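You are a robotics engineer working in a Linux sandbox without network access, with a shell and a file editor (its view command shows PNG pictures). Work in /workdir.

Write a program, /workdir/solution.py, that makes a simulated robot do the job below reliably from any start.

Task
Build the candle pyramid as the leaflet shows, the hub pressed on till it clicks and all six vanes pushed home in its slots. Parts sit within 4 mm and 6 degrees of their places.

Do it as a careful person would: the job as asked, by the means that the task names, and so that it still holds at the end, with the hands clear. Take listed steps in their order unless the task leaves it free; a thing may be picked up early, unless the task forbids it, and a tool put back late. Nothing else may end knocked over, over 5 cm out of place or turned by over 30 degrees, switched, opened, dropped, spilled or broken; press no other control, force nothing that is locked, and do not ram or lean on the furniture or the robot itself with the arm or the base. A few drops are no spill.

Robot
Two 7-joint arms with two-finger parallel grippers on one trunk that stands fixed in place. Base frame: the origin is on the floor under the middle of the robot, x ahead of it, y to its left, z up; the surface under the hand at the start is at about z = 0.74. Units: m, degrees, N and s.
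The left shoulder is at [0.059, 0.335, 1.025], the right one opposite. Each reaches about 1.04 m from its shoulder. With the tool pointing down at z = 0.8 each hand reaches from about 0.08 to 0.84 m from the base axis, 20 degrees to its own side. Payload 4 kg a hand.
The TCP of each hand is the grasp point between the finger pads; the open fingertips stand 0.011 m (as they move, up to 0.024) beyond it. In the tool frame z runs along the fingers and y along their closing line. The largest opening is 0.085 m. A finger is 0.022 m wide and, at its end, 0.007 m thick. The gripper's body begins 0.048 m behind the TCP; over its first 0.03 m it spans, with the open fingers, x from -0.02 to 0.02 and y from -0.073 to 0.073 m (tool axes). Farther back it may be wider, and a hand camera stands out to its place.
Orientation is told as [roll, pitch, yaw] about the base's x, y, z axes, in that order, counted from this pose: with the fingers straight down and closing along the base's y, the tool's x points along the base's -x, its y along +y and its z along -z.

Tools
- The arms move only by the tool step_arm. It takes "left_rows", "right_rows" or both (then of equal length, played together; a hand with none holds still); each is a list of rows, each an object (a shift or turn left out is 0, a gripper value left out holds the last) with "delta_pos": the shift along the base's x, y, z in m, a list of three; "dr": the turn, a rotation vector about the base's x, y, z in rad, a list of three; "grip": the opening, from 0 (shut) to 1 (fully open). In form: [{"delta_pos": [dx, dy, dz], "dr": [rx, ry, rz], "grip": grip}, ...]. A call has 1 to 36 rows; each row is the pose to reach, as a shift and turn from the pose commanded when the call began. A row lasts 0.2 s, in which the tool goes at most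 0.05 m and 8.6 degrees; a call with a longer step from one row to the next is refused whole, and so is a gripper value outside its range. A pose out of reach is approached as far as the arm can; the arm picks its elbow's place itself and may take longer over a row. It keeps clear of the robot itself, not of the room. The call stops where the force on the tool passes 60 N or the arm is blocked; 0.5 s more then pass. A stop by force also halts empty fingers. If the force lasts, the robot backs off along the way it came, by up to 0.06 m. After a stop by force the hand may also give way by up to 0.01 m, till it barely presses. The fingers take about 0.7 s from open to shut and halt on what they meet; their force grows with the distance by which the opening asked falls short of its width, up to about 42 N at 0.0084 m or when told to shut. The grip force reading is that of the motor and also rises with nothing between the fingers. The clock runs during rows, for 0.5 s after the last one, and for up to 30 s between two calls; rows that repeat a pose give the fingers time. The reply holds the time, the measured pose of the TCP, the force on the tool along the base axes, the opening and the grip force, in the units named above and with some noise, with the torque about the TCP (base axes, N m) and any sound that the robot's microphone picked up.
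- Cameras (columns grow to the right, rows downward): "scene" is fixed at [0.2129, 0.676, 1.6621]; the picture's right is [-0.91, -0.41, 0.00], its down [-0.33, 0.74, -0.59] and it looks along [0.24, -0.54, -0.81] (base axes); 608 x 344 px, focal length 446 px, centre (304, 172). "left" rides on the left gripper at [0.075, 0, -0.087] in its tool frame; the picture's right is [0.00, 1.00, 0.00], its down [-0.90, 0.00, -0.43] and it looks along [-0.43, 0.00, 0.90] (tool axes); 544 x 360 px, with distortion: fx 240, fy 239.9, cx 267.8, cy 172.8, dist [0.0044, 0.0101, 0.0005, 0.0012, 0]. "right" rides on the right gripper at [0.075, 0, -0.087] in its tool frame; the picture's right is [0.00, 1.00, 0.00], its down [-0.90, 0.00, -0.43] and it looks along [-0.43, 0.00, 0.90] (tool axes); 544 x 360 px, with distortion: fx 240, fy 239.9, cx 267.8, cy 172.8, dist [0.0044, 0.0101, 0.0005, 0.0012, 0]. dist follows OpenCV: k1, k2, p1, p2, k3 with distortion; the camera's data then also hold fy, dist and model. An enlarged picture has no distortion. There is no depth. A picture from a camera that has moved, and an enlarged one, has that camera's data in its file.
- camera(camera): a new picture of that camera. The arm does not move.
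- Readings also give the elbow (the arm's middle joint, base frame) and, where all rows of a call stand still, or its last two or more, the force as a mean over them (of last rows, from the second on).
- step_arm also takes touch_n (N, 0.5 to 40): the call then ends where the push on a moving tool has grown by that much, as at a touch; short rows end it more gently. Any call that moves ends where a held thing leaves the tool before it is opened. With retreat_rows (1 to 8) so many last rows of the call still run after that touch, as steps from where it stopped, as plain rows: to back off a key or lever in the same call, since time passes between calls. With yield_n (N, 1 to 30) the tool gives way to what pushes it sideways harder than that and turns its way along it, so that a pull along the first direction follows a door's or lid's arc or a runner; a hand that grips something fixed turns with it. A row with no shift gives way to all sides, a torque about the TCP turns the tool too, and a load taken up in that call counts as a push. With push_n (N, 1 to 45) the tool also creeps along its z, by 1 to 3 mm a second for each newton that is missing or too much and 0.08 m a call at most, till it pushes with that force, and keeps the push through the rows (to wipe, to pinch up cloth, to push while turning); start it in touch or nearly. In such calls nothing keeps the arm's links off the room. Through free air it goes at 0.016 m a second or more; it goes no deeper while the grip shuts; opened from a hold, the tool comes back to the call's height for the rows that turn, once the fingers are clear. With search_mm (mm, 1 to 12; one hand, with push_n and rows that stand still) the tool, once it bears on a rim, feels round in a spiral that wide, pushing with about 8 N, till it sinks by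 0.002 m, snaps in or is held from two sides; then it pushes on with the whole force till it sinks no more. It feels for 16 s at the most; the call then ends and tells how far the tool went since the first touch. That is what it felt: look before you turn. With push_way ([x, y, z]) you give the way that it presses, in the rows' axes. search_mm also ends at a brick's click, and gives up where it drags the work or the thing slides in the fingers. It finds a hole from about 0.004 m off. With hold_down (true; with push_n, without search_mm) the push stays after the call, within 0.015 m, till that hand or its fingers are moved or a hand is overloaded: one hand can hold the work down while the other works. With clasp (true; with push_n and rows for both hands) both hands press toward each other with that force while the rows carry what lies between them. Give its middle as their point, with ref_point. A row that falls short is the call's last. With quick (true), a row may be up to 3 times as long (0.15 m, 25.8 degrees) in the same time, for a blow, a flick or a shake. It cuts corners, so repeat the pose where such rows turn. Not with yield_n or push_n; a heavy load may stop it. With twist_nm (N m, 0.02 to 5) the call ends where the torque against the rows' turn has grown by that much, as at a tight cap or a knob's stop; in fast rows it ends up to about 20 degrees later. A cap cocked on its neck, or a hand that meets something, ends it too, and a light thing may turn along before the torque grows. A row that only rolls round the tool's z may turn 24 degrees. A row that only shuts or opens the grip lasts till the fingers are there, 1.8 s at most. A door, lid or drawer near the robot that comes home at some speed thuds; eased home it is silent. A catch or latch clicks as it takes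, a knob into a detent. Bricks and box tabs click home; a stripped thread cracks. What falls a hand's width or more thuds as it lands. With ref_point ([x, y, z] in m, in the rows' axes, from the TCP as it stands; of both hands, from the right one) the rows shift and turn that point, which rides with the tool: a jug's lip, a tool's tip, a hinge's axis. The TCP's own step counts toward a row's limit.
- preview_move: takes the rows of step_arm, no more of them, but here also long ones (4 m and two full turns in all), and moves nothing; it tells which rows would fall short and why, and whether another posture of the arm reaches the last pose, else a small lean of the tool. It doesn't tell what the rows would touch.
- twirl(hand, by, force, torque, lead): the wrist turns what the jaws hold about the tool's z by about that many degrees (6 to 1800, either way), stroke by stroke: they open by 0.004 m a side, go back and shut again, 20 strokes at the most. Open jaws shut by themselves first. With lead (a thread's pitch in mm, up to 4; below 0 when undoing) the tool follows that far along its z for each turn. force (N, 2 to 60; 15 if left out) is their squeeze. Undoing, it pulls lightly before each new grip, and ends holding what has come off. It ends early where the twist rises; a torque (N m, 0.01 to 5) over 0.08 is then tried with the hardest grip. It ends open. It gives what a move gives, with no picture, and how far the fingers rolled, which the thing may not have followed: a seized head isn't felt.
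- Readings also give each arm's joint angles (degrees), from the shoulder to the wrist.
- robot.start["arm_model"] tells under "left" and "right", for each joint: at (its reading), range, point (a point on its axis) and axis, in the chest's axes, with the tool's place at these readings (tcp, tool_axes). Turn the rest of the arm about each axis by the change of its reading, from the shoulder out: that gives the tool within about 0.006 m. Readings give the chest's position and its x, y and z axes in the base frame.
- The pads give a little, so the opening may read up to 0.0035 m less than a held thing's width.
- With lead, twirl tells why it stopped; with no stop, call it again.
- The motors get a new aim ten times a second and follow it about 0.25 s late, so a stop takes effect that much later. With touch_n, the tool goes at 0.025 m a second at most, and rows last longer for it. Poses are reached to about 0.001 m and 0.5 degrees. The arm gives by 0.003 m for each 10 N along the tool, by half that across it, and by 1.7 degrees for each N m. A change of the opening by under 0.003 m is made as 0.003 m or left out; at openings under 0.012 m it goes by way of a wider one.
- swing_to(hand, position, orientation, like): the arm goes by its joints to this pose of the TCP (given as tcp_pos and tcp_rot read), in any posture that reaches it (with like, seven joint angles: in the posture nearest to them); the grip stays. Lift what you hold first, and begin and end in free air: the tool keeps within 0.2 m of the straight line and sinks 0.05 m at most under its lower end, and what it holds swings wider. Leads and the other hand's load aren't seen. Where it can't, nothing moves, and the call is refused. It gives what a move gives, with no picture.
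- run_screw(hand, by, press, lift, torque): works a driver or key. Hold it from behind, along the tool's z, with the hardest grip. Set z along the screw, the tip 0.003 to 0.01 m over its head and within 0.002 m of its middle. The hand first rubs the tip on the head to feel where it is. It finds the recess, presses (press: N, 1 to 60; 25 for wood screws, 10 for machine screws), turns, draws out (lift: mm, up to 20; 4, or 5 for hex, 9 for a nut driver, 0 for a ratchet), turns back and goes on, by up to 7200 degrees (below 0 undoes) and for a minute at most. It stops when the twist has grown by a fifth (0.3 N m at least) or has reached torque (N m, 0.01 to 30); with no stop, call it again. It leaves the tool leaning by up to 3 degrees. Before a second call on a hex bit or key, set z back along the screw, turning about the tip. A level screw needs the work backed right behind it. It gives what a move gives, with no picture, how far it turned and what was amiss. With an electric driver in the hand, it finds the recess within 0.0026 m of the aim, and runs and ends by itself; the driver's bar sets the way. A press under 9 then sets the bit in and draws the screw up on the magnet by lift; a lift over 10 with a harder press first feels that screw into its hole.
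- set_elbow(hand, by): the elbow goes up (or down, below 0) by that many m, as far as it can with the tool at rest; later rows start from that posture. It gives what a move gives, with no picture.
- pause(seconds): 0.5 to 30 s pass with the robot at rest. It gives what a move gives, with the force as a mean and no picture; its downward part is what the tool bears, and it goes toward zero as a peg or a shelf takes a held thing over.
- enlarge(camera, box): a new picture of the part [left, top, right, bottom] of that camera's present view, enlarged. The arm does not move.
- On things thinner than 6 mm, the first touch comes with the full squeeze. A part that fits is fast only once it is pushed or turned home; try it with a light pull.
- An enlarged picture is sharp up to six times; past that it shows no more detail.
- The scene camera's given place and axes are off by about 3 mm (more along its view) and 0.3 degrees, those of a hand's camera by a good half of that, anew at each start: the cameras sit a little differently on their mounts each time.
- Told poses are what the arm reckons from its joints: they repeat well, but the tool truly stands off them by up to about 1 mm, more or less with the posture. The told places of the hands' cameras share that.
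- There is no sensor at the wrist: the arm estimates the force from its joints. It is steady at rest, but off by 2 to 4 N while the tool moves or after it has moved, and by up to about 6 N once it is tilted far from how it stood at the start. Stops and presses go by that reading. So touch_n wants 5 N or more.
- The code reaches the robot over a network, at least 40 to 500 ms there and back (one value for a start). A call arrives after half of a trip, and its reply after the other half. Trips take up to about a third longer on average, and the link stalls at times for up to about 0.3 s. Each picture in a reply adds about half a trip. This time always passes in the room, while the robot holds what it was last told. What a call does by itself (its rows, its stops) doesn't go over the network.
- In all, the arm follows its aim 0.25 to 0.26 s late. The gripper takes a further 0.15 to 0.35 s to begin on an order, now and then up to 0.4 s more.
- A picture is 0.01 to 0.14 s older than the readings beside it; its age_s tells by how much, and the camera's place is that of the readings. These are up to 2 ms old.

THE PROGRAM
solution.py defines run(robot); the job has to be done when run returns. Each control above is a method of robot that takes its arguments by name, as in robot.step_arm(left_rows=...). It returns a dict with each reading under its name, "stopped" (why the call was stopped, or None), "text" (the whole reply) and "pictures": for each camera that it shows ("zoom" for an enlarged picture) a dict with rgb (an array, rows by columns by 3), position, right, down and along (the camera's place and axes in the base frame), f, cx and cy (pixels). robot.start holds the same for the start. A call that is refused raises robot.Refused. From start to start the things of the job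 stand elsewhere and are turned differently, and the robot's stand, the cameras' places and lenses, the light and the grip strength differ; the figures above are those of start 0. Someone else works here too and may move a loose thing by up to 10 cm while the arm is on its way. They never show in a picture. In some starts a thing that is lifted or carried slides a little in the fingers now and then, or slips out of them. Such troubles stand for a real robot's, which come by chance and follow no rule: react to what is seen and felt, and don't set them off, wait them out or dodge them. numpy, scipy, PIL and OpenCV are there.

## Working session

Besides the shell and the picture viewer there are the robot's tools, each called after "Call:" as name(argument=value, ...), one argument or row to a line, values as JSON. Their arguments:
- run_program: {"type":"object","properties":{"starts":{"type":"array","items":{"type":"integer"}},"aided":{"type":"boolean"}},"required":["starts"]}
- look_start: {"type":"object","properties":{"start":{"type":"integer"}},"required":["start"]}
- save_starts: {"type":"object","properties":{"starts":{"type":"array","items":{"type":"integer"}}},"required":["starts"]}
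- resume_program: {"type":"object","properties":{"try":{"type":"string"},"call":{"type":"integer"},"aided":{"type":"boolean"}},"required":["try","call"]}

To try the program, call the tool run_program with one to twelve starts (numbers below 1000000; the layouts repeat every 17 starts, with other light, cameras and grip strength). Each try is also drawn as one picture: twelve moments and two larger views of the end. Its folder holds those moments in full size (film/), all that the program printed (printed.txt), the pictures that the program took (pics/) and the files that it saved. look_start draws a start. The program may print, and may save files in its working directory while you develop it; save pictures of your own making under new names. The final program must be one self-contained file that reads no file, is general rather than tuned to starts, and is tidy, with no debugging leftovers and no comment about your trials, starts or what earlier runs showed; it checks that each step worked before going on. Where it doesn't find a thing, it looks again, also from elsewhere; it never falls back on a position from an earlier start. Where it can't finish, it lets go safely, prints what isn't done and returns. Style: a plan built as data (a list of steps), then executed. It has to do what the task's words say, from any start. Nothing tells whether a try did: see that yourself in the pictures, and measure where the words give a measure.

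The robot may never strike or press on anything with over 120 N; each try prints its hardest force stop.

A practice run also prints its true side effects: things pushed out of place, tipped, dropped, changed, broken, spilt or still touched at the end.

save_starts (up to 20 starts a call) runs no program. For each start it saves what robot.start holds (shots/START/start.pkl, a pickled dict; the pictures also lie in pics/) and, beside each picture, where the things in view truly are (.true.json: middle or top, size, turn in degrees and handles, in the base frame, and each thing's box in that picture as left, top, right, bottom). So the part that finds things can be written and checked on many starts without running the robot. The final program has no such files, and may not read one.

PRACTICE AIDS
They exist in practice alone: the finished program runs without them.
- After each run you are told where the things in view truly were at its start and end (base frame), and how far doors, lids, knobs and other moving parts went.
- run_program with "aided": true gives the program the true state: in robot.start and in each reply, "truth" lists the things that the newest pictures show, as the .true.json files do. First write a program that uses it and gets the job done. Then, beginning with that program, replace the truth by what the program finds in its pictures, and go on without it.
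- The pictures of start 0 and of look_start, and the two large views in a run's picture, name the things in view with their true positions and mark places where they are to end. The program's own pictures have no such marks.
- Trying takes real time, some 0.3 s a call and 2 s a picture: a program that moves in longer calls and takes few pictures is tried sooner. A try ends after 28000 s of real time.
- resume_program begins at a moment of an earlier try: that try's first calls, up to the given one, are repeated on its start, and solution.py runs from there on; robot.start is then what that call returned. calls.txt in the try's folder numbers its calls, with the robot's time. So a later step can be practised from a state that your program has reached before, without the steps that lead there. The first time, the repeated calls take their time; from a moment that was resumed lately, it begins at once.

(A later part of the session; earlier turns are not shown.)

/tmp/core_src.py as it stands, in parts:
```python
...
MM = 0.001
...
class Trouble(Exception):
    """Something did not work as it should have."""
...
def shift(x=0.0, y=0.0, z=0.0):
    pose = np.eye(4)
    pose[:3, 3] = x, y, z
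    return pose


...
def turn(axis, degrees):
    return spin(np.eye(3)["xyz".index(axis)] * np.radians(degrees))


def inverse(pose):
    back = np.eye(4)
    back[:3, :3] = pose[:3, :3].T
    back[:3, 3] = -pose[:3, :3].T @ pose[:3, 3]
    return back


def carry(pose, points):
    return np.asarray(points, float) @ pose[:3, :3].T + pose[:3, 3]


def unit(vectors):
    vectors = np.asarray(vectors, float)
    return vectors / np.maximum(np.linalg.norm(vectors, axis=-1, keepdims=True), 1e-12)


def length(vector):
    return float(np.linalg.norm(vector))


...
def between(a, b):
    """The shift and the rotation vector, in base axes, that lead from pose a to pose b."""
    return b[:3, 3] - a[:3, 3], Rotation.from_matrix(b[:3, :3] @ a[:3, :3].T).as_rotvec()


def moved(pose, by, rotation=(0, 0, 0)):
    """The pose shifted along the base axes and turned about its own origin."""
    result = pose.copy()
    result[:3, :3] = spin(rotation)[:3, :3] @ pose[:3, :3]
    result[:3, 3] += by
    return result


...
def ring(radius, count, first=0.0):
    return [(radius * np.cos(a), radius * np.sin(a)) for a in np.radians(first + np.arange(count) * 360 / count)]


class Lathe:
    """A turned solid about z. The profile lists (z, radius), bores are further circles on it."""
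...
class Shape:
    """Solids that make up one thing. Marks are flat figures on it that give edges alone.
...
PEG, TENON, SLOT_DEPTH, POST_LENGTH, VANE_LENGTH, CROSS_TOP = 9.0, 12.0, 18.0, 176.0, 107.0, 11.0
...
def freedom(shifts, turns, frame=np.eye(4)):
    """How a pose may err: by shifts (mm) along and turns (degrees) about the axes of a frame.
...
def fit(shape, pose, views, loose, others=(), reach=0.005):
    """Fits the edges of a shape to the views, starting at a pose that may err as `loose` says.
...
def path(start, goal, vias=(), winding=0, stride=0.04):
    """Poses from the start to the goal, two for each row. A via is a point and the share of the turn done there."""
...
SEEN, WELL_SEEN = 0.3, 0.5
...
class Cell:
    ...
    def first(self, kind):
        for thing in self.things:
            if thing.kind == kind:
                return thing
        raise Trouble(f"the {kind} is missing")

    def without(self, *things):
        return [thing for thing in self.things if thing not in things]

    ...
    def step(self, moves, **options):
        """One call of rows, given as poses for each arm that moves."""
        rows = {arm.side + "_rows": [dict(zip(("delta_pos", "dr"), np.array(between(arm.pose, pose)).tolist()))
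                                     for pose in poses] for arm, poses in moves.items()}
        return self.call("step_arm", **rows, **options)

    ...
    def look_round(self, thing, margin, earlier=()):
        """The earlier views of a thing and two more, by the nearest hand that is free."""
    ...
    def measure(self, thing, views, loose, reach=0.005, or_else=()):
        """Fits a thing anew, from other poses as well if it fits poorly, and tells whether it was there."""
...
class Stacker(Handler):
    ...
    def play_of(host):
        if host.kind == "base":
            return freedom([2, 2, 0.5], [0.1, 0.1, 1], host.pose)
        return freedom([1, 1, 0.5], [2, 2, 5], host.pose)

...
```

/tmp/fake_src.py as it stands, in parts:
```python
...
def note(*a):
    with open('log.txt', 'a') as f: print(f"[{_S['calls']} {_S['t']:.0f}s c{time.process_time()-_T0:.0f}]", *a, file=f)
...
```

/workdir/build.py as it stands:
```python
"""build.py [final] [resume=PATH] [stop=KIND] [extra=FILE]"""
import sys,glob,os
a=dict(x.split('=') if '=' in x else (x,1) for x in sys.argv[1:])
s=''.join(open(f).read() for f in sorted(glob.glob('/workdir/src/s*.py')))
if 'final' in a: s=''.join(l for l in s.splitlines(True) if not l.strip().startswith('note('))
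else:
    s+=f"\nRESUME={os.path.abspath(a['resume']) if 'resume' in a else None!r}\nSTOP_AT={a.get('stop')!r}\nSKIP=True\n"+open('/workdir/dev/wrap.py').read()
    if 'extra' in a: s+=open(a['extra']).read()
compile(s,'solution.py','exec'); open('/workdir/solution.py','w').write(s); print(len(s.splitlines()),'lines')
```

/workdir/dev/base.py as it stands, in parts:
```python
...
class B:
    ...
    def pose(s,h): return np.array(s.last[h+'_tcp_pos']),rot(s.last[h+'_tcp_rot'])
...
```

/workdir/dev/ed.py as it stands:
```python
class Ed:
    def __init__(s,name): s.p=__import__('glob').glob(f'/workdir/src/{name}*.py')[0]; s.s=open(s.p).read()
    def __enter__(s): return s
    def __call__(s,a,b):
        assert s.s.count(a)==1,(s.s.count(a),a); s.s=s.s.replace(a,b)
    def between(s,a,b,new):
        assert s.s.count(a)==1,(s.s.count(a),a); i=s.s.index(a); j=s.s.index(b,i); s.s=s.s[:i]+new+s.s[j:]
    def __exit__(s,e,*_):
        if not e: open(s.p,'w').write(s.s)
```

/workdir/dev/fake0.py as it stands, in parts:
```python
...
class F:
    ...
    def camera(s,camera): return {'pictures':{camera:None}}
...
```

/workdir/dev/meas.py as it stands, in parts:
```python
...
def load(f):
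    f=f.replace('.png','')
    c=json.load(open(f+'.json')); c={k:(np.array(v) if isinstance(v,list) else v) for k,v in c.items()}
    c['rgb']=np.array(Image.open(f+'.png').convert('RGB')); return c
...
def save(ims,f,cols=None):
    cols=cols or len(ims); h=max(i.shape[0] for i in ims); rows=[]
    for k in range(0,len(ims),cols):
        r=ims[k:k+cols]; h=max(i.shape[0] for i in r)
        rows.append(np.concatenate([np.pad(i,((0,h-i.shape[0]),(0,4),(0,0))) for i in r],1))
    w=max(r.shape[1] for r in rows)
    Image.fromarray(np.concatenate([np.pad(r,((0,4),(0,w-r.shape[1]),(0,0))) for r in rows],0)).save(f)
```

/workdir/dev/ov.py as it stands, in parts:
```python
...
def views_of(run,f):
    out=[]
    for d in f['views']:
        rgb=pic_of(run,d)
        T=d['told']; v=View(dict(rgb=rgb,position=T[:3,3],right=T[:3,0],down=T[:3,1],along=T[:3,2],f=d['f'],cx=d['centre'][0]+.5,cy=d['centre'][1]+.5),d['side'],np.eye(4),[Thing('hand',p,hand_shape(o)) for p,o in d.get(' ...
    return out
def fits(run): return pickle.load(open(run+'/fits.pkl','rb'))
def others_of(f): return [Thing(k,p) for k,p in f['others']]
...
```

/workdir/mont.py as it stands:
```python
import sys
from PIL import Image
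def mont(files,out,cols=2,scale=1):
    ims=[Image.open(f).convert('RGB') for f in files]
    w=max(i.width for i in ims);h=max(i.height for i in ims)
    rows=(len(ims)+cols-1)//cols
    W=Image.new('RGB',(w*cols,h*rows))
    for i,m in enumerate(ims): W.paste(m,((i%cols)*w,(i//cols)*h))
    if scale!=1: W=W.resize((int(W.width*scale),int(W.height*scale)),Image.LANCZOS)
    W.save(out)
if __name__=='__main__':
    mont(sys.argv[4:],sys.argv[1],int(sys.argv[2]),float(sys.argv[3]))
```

View /workdir/pics/m.png

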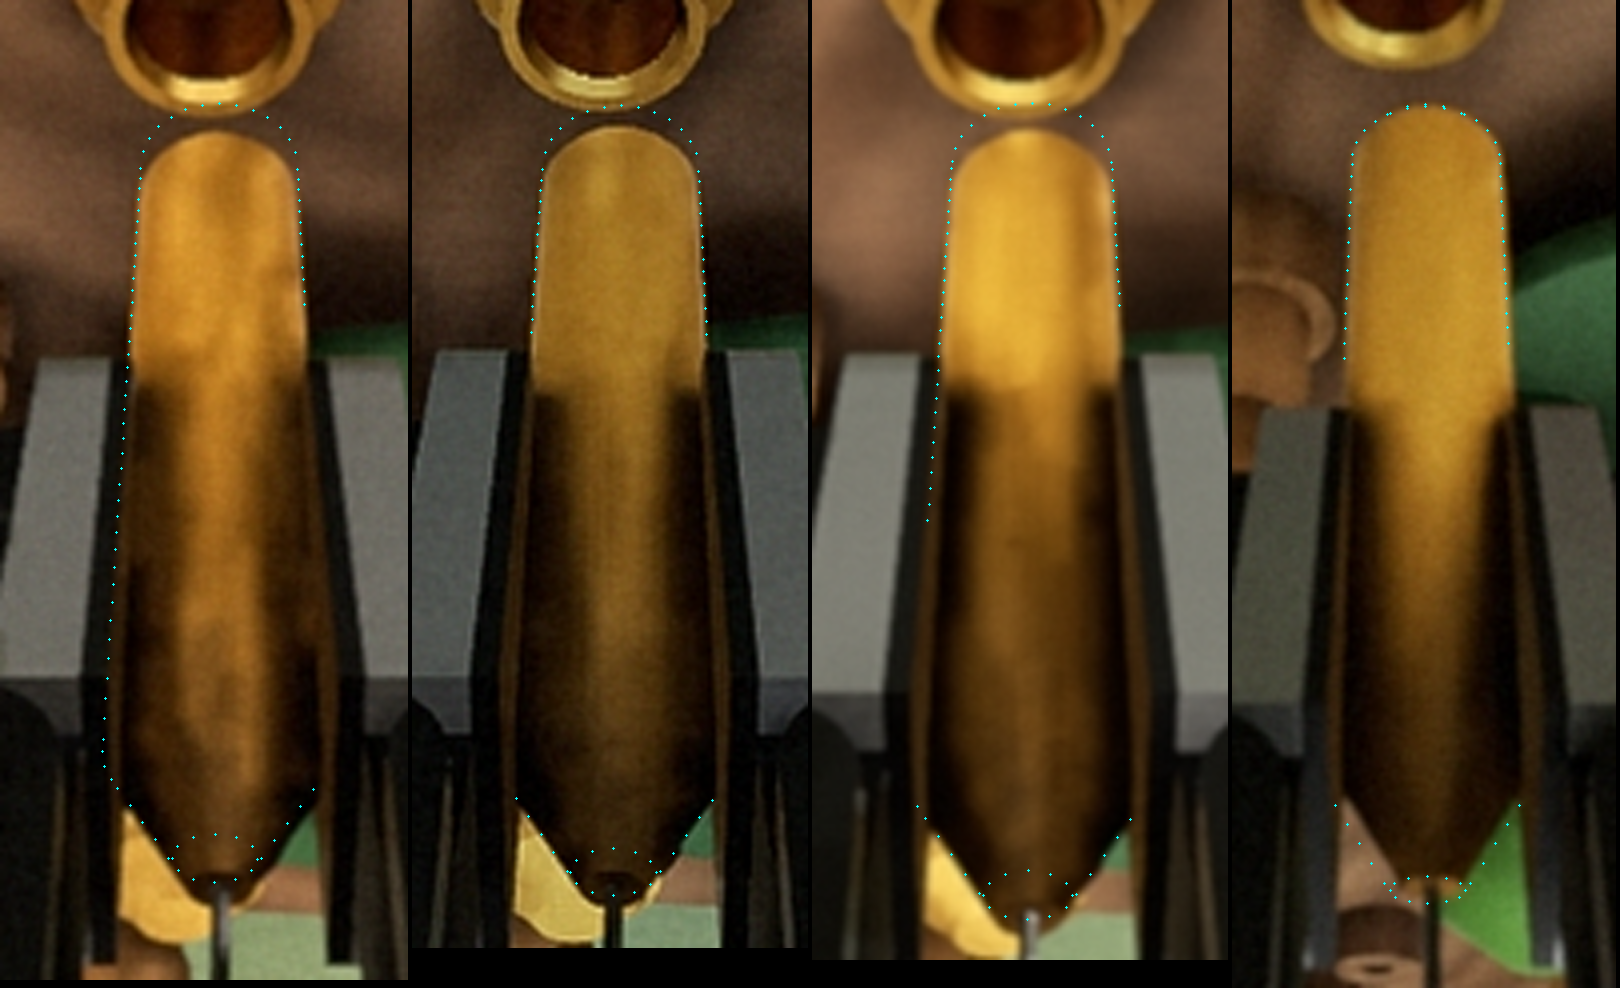

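```bash
cd /workdir/dev && cat > h3.py <<'EOF'
from ov import *
import multiprocessing as mp, itertools
from scipy.optimize import minimize
cases=[]
for s in (26,28,29,30,33,35):
    run=f'/workdir/runs/024_start{s}'; fresh=False
    for f in fits(run):
        if f['kind']!='candle': continue
        if f['tag']=='fit' and f['pose'][1,3]>0.17: fresh=True
        elif f['tag'].startswith('find_in_hand') and fresh:
            fresh=False; V=views_of(run,f); tool=min((h.pose for h in V[0].hands),key=lambda p:length(p[:3,3]-f['start'][:3,3]))
            cases.append((f,V,tool@shift(0,0,.012),others_of(f)))
print(len(cases))
def score(p):
    zc,rb,r,z1,z2,rt=p
    sh=Shape([Lathe('wax',[(0,rb),(zc,r),(z1,r),(z2,rt)],smooth=(z1,))]); Q=[];SW=[];Z=[];Q2=[]
    for f,V,pads,O in cases:
        m=fit(sh,f['start'],V,freedom([2.5,.5,2.5],[1.5,4,2],pads),O,0.005); Q.append(m.quality)
        d=inverse(pads)@m.pose@inverse(f['start'])@pads; SW.append(np.degrees(between(np.eye(4),d)[1][1])); Z.append((m.pose-f['start'])[2,3]*1000)
        Q2.append(fit(sh,f['start'],V,freedom([1,.4,1],[.7,.6,1],pads),O,0.004).quality)
    return '%s q %.3f tight %.3f swing %.1f+-%.1f z %.1f+-%.1f'%(p,np.mean(Q),np.mean(Q2),np.mean(SW),np.std(SW),np.mean(Z),np.std(Z))
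P=eval(sys.argv[1])
with mp.Pool(2) as p:
    for r in p.imap(score,P): print(r)
EOF
python3 h3.py "[(1.7,5.7,7,63,70,2.5),(3,4.5,7,63,70,2.5),(4,4,7,63,70,2.5),(3,4.5,7,62,70,1.5),(3,4.5,7,61,69,2),(1.7,5.7,7,61,68,2.5),(1.7,5.7,7,62,68,2),(1.7,5.7,6.8,63,70,2.5),(2,5,7,62,70,1.8),(2,5,7,60,68,1.8)]"; ls ../runs/004_start0/pics | head -50 | tr '\n' ' '
```

```text
23
(1.7, 5.7, 7, 63, 70, 2.5) q 0.694 tight 0.616 swing -2.6+-1.6 z 1.4+-1.0
(3, 4.5, 7, 63, 70, 2.5) q 0.732 tight 0.668 swing -1.9+-1.2 z 1.1+-0.8
(4, 4, 7, 63, 70, 2.5) q 0.744 tight 0.702 swing -1.1+-1.3 z 0.8+-0.8
(3, 4.5, 7, 62, 70, 1.5) q 0.734 tight 0.673 swing -1.0+-0.8 z 1.7+-0.9
(3, 4.5, 7, 61, 69, 2) q 0.766 tight 0.721 swing 0.2+-0.9 z 2.1+-0.8
(1.7, 5.7, 7, 61, 68, 2.5) q 0.736 tight 0.655 swing -1.3+-1.2 z 2.5+-0.8
(1.7, 5.7, 7, 62, 68, 2) q 0.684 tight 0.616 swing -0.7+-1.0 z 2.5+-0.9
(1.7, 5.7, 6.8, 63, 70, 2.5) q 0.656 tight 0.611 swing -1.2+-2.2 z 0.8+-1.5
(2, 5, 7, 62, 70, 1.8) q 0.751 tight 0.657 swing -2.0+-0.6 z 2.0+-0.9
(2, 5, 7, 60, 68, 1.8) q 0.762 tight 0.670 swing 0.1+-1.0 z 3.1+-0.9
000_left.json 000_left.png 000_right.json 000_right.png 000_scene.json 000_scene.png 010_left.json 010_left.png 013_right.json 013_right.png 014_zoom.json 014_zoom.png 016_right.json 016_right.png 017_zoom.json 017_zoom.png 019_right.json 019_right.png 020_zoom.json 020_zoom.png 022_right.json 022_right.png 023_zoom.json 023_zoom.png 039_left.json 039_left.png 041_right.json 041_right.png 042_zoom.json 042_zoom.png 059_left.json 059_left.png 061_right.json 061_right.png 062_zoom.json 062_zoom.png 078_left.json 078_left.png 080_right.json 080_right.png 081_zoom.json 081_zoom.png 084_right.json 084_right.png 085_zoom.json 085_zoom.png 087_right.json 087_right.png 088_zoom.json 088_zoom.png 
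```

```bash
cd /workdir && python3 - <<'EOF'
from PIL import Image
import glob
F=sorted(glob.glob('runs/004_start0/pics/*_zoom.png')); print([f[-12:-9] for f in F])
EOF
python3 mont.py pics/m.png 4 0.6 $(ls runs/004_start0/pics/*_zoom.png | head -16)
```

```text
['014', '017', '020', '023', '042', '062', '081', '085', '088', '110', '128']
```

View /workdir/pics/m.png

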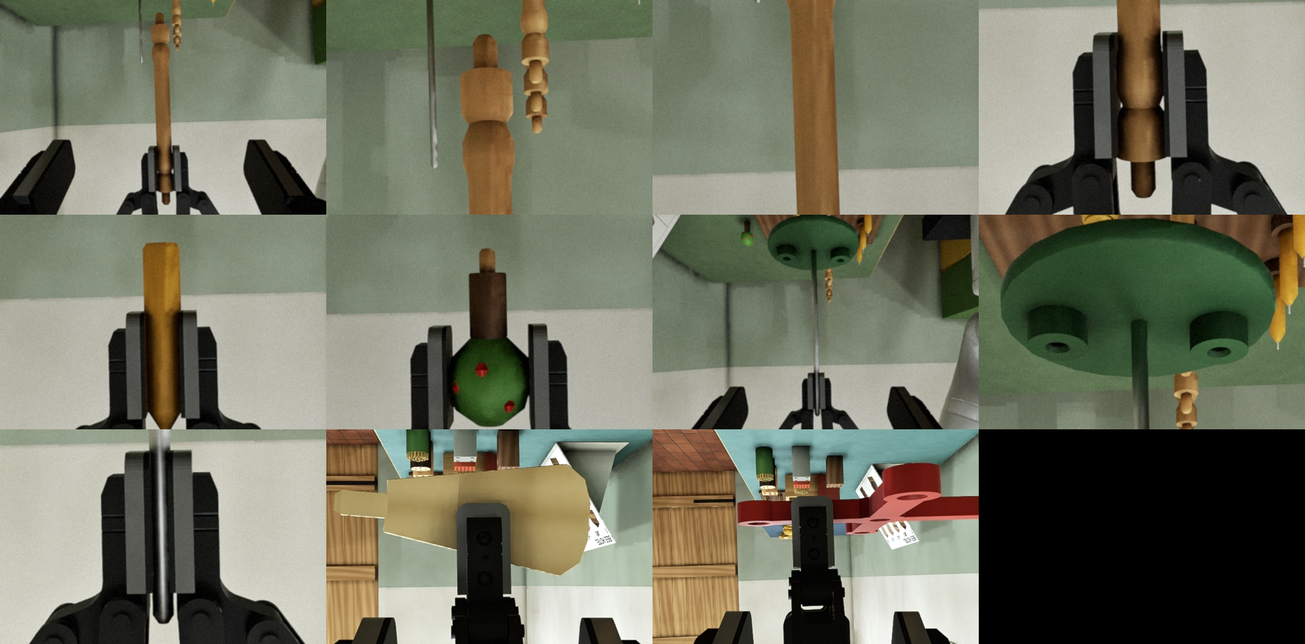

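```bash
cd /workdir && python3 - <<'EOF'
from PIL import Image
import numpy as np, json
im=np.array(Image.open('runs/004_start0/pics/042_zoom.png').convert('RGB')).astype(float); j=json.load(open('runs/004_start0/pics/042_zoom.json')); print({k:j[k] for k in ('position','along','down','f','cx','cy')})
y=im[...,0]-im[...,2]
for r in list(range(42,62,2))+list(range(70,170,20))+list(range(300,360,4)):
    row=y[r,220:320]; m=row>max(18,row.max()*0.45); 
    print(r, m.sum(), end=' | ')
Image.fromarray(im.astype('uint8')).crop((200,30,340,360)).resize((420,990),Image.BICUBIC).save('pics/m.png')
EOF
grep -n "042\|^4[0-2]" runs/004_start0/calls.txt | head -5 | cut -c1-200
```

```text
{'position': [0.4594, -0.1423, 1.0941], 'along': [0.0398, 0.999, -0.0199], 'down': [0.025, 0.0189, 0.9995], 'f': 988.0, 'cx': 279.7, 'cy': 89.8}
42 0 | 44 16 | 46 42 | 48 50 | 50 54 | 52 56 | 54 59 | 56 60 | 58 60 | 60 62 | 70 62 | 90 61 | 110 62 | 130 61 | 150 59 | 300 35 | 304 35 | 308 35 | 312 37 | 316 37 | 320 37 | 324 37 | 328 36 | 332 37 | 336 35 | 340 32 | 344 29 | 348 25 | 352 21 | 356 17 | 40:40 57.4 s step_arm
41:41 60.8 s step_arm
42:42 63.9 s step_arm
```

View /workdir/pics/m.png

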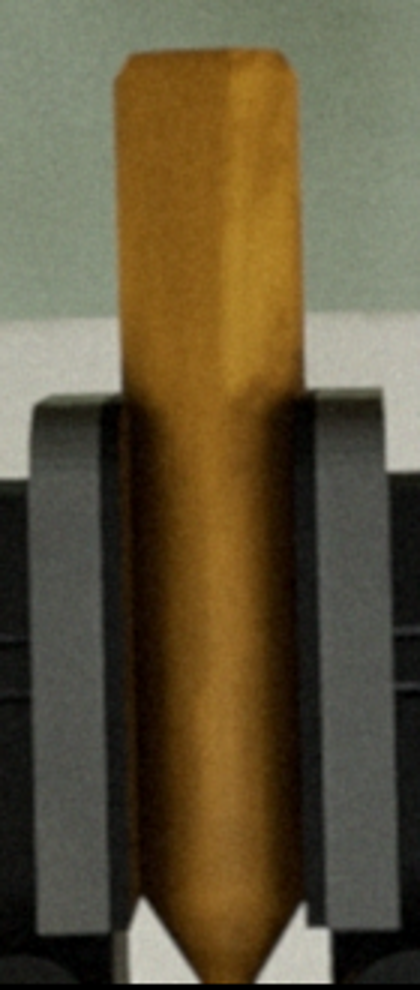

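```bash
cd /workdir && python3 - <<'EOF'
import json,glob
d=json.load(open(glob.glob('shots/0/pics/*scene.true.json')[0] if glob.glob('shots/0/pics/*scene.true.json') else glob.glob('shots/0/**/*scene*.true.json',recursive=True)[0]))
d=d if isinstance(d,list) else d.get('things',d)
for t in d:
    if 'candle' in json.dumps(t): print(json.dumps(t)[:220])
EOF
ls runs/024_start28 | grep -v state_ | tr '\n' ' '; grep -n "KEPT" -A6 src/s2_shapes.py | head -12; grep -n '"post tray"' -A5 src/s2_shapes.py | head -8
```

```text
{"name": "beeswax candle", "centre": [0.361, 0.409, 0.79], "size": [0.014, 0.014, 0.07], "yaw": -89.0, "tilt": 0, "foot_top_z": [0.755, 0.825], "box": [285, 300, 293, 316]}
{"name": "beeswax candle", "centre": [0.363, 0.345, 0.79], "size": [0.014, 0.014, 0.07], "yaw": -89.0, "tilt": 0, "foot_top_z": [0.755, 0.825], "box": [299, 271, 305, 288]}
{"name": "beeswax candle", "centre": [0.364, 0.281, 0.79], "size": [0.014, 0.014, 0.07], "yaw": -89.0, "tilt": 0, "foot_top_z": [0.755, 0.825], "box": [310, 244, 317, 262]}
{"name": "beeswax candle", "centre": [0.365, 0.217, 0.79], "size": [0.014, 0.014, 0.07], "yaw": -89.0, "tilt": 0, "foot_top_z": [0.755, 0.825], "box": [321, 220, 329, 237]}
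calls.txt film film.png fits.pkl log.txt pics printed.txt solution.py 87:KEPT = {
88-    "post tray": [("post", shift(x * MM, 0, MM)) for x in POST_ROW]
89-    + [("candle", shift(x * MM, -85 * MM, 0)) for x in POST_ROW],
90-    "vane tray": [("cross", shift(0, 0, 10 * MM))]
91-    + [("vane", shift(x * MM, y * MM, 7.5 * MM) @ turn("y", -9.8) @ turn("x", 90)) for x, y in VANE_RACKS],
92-}
93-
66:    "post tray": Shape(
67-        [block("wood", (-135, 135), (-130, 167), (-15, 0))]
68-        + [Lathe("wood", [(0, radius), (height, radius)], (x, y)) for x, y, radius, height in
69-           [(x, 0, 11.5, 13) for x in POST_ROW] + [(x, -85, 12, 9) for x in POST_ROW]
70-           + [(-71, 104, 16.5, 17), (29, 104, 10, 10), (99, 104, 10, 10)]]),
71-    "vane tray": Shape(
--
88:    "post tray": [("post", shift(x * MM, 0, MM)) for x in POST_ROW]
```

```bash
cd /workdir/dev && cat > h3.py <<'EOF'
from ov import *
import multiprocessing as mp, itertools
cases=[]
for s in (26,28,29,30,33,35):
    run=f'/workdir/runs/024_start{s}'; pre=None
    for f in fits(run):
        if f['kind']!='candle': continue
        if f['tag']=='fit' and f['pose'][1,3]>0.17: pre=f
        elif f['tag'].startswith('find_in_hand') and pre:
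            V=views_of(run,f); tool=min((h.pose for h in V[0].hands),key=lambda p:length(p[:3,3]-f['start'][:3,3]))
            cases.append((f,V,tool@shift(0,0,.012),others_of(f),pre,views_of(run,pre),others_of(pre))); pre=None
def score(p):
    zc,rb,r,z1,z2,rt=p
    sh=Shape([Lathe('wax',[(0,rb),(zc,r),(z1,r),(z2,rt)],smooth=(z1,))]); R=[]
    for f,V,pads,O,pre,PV,PO in cases:
        m0=fit(sh,pre['start'],PV,freedom([2.5,2.5,1],[2,2,2],shift(*carry(pre['start'],sh.middle))),PO,0.007)
        d0=carry(m0.pose,sh.middle)-carry(pre['start'],sh.middle); to=unit((PV[0].camera[:3,3]-pre['start'][:3,3])*[1,1,0])
        start=f['start']@inverse(pre['pose'])@m0.pose
        m=fit(sh,start,V,freedom([2.5,.5,2.5],[1.5,4,2],pads),O,0.005)
        d=inverse(pads)@m.pose@inverse(start)@pads
        R.append([m0.quality,d0@to*1000,d0[2]*1000,np.degrees(m0.pose[:3,2]@to),m.quality,np.degrees(between(np.eye(4),d)[1][1]),(m.pose-start)[2,3]*1000,(m.pose-start)[:3,3]@unit(pads[:3,0]*[1,1,0])*1000])
    a,b=np.mean(R,0),np.std(R,0)
    return '%s pre q %.2f to %.1f+-%.1f z %.1f+-%.1f tilt %.1f+-%.1f | hand q %.2f swing %.1f+-%.1f z %.1f+-%.1f x %.1f+-%.1f'%(p,a[0],a[1],b[1],a[2],b[2],a[3],b[3],a[4],a[5],b[5],a[6],b[6],a[7],b[7])
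P=eval(sys.argv[1])
with mp.Pool(2) as p:
    for r in p.imap(score,P): print(r)
EOF
python3 h3.py "[(1.7,5.7,7,63,70,2.5),(2,5.9,7,63.5,70,2.2),(2,5.9,7,62,70,1.5),(2,5.9,7,62,70,2),(2,5.9,7,61,70,1.5),(2,5.9,7,61,70,2),(2,5.9,7,60,70,2),(2,5.9,7,60,70,1.5),(2,5.9,7.2,62,70,2),(2,5.9,7.2,63,70,2.5)]"
```

```text
(1.7, 5.7, 7, 63, 70, 2.5) pre q 0.83 to -0.0+-0.5 z -0.4+-0.6 tilt -0.5+-0.3 | hand q 0.69 swing -2.6+-1.6 z 1.4+-1.0 x -0.9+-1.1
(2, 5.9, 7, 63.5, 70, 2.2) pre q 0.73 to -0.0+-0.6 z -0.4+-0.5 tilt -0.6+-0.3 | hand q 0.68 swing -2.2+-1.3 z 1.7+-1.1 x -0.6+-1.2
(2, 5.9, 7, 62, 70, 1.5) pre q 0.82 to -0.3+-0.6 z 0.1+-0.6 tilt -1.5+-0.4 | hand q 0.73 swing -3.1+-0.8 z 1.5+-1.1 x -0.7+-1.0
(2, 5.9, 7, 62, 70, 2) pre q 0.88 to -0.4+-0.6 z 0.2+-0.6 tilt -0.3+-0.3 | hand q 0.73 swing -1.8+-1.1 z 1.1+-0.9 x -0.0+-1.1
(2, 5.9, 7, 61, 70, 1.5) pre q 0.85 to -0.7+-0.7 z 0.8+-0.6 tilt -0.4+-0.4 | hand q 0.75 swing -2.0+-0.9 z 1.3+-0.9 x 0.8+-1.3
(2, 5.9, 7, 61, 70, 2) pre q 0.80 to -0.5+-0.6 z 0.5+-0.4 tilt 0.1+-0.5 | hand q 0.78 swing -1.9+-0.7 z 1.5+-0.8 x 0.7+-1.1
(2, 5.9, 7, 60, 70, 2) pre q 0.74 to -0.5+-0.7 z 0.5+-0.4 tilt -0.2+-0.6 | hand q 0.74 swing -1.9+-0.9 z 1.4+-0.9 x 0.6+-1.2
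(2, 5.9, 7, 60, 70, 1.5) pre q 0.77 to -0.7+-0.7 z 0.9+-0.4 tilt -0.5+-0.5 | hand q 0.72 swing -1.5+-0.9 z 1.3+-0.9 x 0.8+-1.2
(2, 5.9, 7.2, 62, 70, 2) pre q 0.78 to -2.4+-0.5 z -1.6+-0.6 tilt 0.2+-0.3 | hand q 0.77 swing 0.5+-0.7 z 0.9+-0.8 x 0.9+-1.1
(2, 5.9, 7.2, 63, 70, 2.5) pre q 0.63 to -2.0+-0.7 z -1.6+-0.5 tilt 1.0+-0.6 | hand q 0.74 swing -0.1+-1.2 z 0.7+-0.7 x 0.6+-1.1
```

```bash
cd /workdir/dev && cat > /tmp/e1.py <<'EOF'
import sys; sys.path.insert(0,'/workdir/dev')
from ed import Ed
with Ed('s2') as r:
    r('''[(0, 5.7), (1.7, 7), (63, 7), (70, 2.5)], smooth=(63,))''','''[(0, 5.9), (2, 7.1), (62, 7.05), (70, 2)], smooth=(62,))''')
with Ed('s6') as r:
    r('''    def measure(self, thing, views, loose, reach=0.005, or_else=()):
        """Fits a thing anew, from other poses as well if it fits poorly, and tells whether it was there."""
''','''    def measure(self, thing, views, loose, reach=0.005, or_else=(), firm=None):
        """Fits a thing anew, from other poses as well if it fits poorly, and tells whether it was there.

        A fit within the firm freedom, if one is given, is preferred unless it is clearly worse.
        """
''')
    r('''            best = match if match.quality > best.quality + 0.05 else best
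        if best''','''            best = match if match.quality > best.quality + 0.05 else best
        if firm is not None:
            match = fit(thing.shape, thing.pose, views, firm, others, 0.004)
            best = match if match.quality > max(best.quality * 0.8, SEEN) else best
        if best''')
with Ed('s8') as r:
    r('''        if not self.measure(part, views, freedom([2.5, 0.5, 2.5], [1.5, 4, 2], pads), 0.007, slips):
''','''        firm = freedom([1, 0.4, 1], [0.7, 0.6, 1], pads) if part.kind in ("post", "candle") else None
        if not self.measure(part, views, freedom([2.5, 0.5, 2.5], [1.5, 4, 2], pads), 0.007, slips, firm):
''')
    r('''            base.sure = self.measure(host, views, self.play_of(host))
''','''            base.sure = self.measure(host, views, self.play_of(host), 0.005, shifted_about(host.pose, 0.007))
''')
    r('''0.007, [moved(before, [x, y, 0]) for x, y in ring(0.006, 6)]):''','''0.007, shifted_about(before, 0.006)):''')
    r('''

class Handler(Planner):''','''

def shifted_about(pose, distance):
    return [moved(pose, [x, y, 0]) for x, y in ring(distance, 6)]


class Handler(Planner):''')
    r.between('''        if feel and (arm.pose - tool)[2, 3] > 0.006:''','''        place = arm.pose
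''','''        entered = (TENON * MM if step.kind == "cross" else step.depth) - 0.005
        if feel and (arm.pose - tool)[2, 3] > entered:
            self.step({arm: [arm.pose] * 8}, push_n=10, push_way=[0, 0, -1], search_mm=3)
        if (arm.pose - tool)[2, 3] > (entered if feel else min(entered, 0.006)):
            return False
''')
    r('''        return step.kind == "hub" or (arm.pose - tool)[2, 3] < 0.0035
''','''        return feel or step.kind == "hub" or (arm.pose - tool)[2, 3] < 0.0035
''')
    r('''        """Lowers the held part into its seat, feeling round for it if asked, and tells whether it got there."""''',
      '''        """Lowers the held part into its seat, and tells whether it got there.

        If told to feel, it feels round for the seat, and is content with a part that has entered and can sink by itself.
        """''')
    r.between('''        self.measure(self.first("turntable"), views, self.play_of(self.first("turntable")))
        for part in [thing''','''    # ---- the whole job''','''        self.measure(self.first("turntable"), views, self.play_of(self.first("turntable")))
        for part in [thing for thing in self.things if thing.kind in ("tree", "skep", "candle", "vane") and views]:
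            if self.is_gone(part, views) and self.is_gone(part, self.look_round(part, 0.02)):
                self.things.remove(part)
                raise Trouble(f"a {part.kind} has left its seat")

    def is_gone(self, part, views):
        """Whether the views show the place of a built part without it, however its carrier has turned."""
        axis = part.host.pose
        for yaw in sorted(range(-20, 21, 4), key=abs) if part.kind != "candle" else (0,):
            pose = axis @ turn("z", yaw) @ inverse(axis) @ part.pose
            match = fit(part.shape, pose, views, freedom([2] * 3, [2] * 3, pose), self.without(part), 0.007)
            note("audit", part.kind, yaw, "%.2f" % match.quality, match.count)
            if match.quality > 0.27 or match.count < 60:
                return False
        return True

''')
EOF
python3 /tmp/e1.py; python3 h3.py "[(2,5.9,7.1,62,70,2),(2,5.9,7.05,62,70,2)]"; sed -i 's/for sh,tu in .*/for sh,tu in (([2.5,.5,2.5],[1.5,4,2]),([1,.4,1],[.7,.6,1])):/; s/f\[.kind.\]!=.vane./f["kind"]=="candle"/' h1.py; python3 h1.py | cut -d' ' -f2- | tr '\n' ';'
```

```text
(2, 5.9, 7.1, 62, 70, 2) pre q 0.87 to -1.4+-0.5 z -0.8+-0.7 tilt -0.2+-0.2 | hand q 0.75 swing -0.9+-0.6 z 1.2+-0.9 x 0.4+-1.1
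(2, 5.9, 7.05, 62, 70, 2) pre q 0.88 to -0.8+-0.5 z -0.3+-0.7 tilt -0.3+-0.2 | hand q 0.74 swing -1.3+-0.8 z 1.2+-0.8 x 0.2+-1.1
26 241 1 q0.70 sw 2.9 tip  1.4 z 1.2 | q0.60 sw 0.2 tip  0.5 z 0.3;26 341 1 q0.79 sw 1.2 tip  0.5 z 2.1 | q0.78 sw 0.4 tip  0.6 z 1.3;26 375 1 q0.80 sw 1.4 tip  1.0 z 1.4 | q0.77 sw 0.6 tip  1.1 z 0.7;26 397 1 q0.79 sw 2.2 tip  0.9 z 1.3 | q0.77 sw 0.4 tip  0.7 z 0.1;28 295 1 q0.78 sw 1.8 tip  0.9 z 1.1 | q0.69 sw 0.7 tip  0.9 z 0.1;28 315 1 q0.66 sw 0.9 tip  0.6 z 0.8 | q0.65 sw 0.3 tip  0.8 z 0.5;28 335 1 q0.74 sw 1.0 tip  2.2 z 1.3 | q0.73 sw 0.7 tip  2.3 z 1.0;28 356 1 q0.83 sw 1.7 tip  2.7 z 2.3 | q0.79 sw 0.9 tip  3.0 z 1.6;30 250 1 q0.75 sw 1.2 tip  1.5 z-0.4 | q0.75 sw 0.7 tip  1.5 z-0.6;30 271 1 q0.70 sw 2.8 tip  1.1 z 2.2 | q0.54 sw 0.4 tip  0.4 z-0.3;30 292 1 q0.78 sw 2.5 tip  2.9 z 1.7 | q0.60 sw 0.3 tip  1.6 z 0.8;30 330 1 q0.76 sw 1.7 tip  1.4 z 0.7 | q0.77 sw 0.6 tip  1.6 z 0.2;33 231 1 q0.80 sw 0.1 tip  0.6 z 0.9 | q0.79 sw 0.1 tip  0.6 z 0.9;33 252 1 q0.76 sw 1.9 tip  1.3 z 0.4 | q0.74 sw 0.5 tip  1.0 z-0.4;33 273 1 q0.91 sw 1.0 tip  3.4 z 0.9 | q0.91 sw 0.9 tip  3.4 z 0.8;33 294 1 q0.73 sw 1.6 tip  2.2 z 1.4 | q0.62 sw 0.4 tip  1.7 z 0.8;
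```

```bash
cd /workdir && sed -i 's/(2, 7.1), (62, 7.05)/(2, 7.05), (62, 7.05)/' src/s2_shapes.py && cd dev && python3 fake.py 70 71 | cut -c1-200 && cd .. && python3 build.py
```

```text
70 ok sim 979s cpu 71s grasps 20
71 ok sim 929s cpu 48s grasps 20
2352 lines
```

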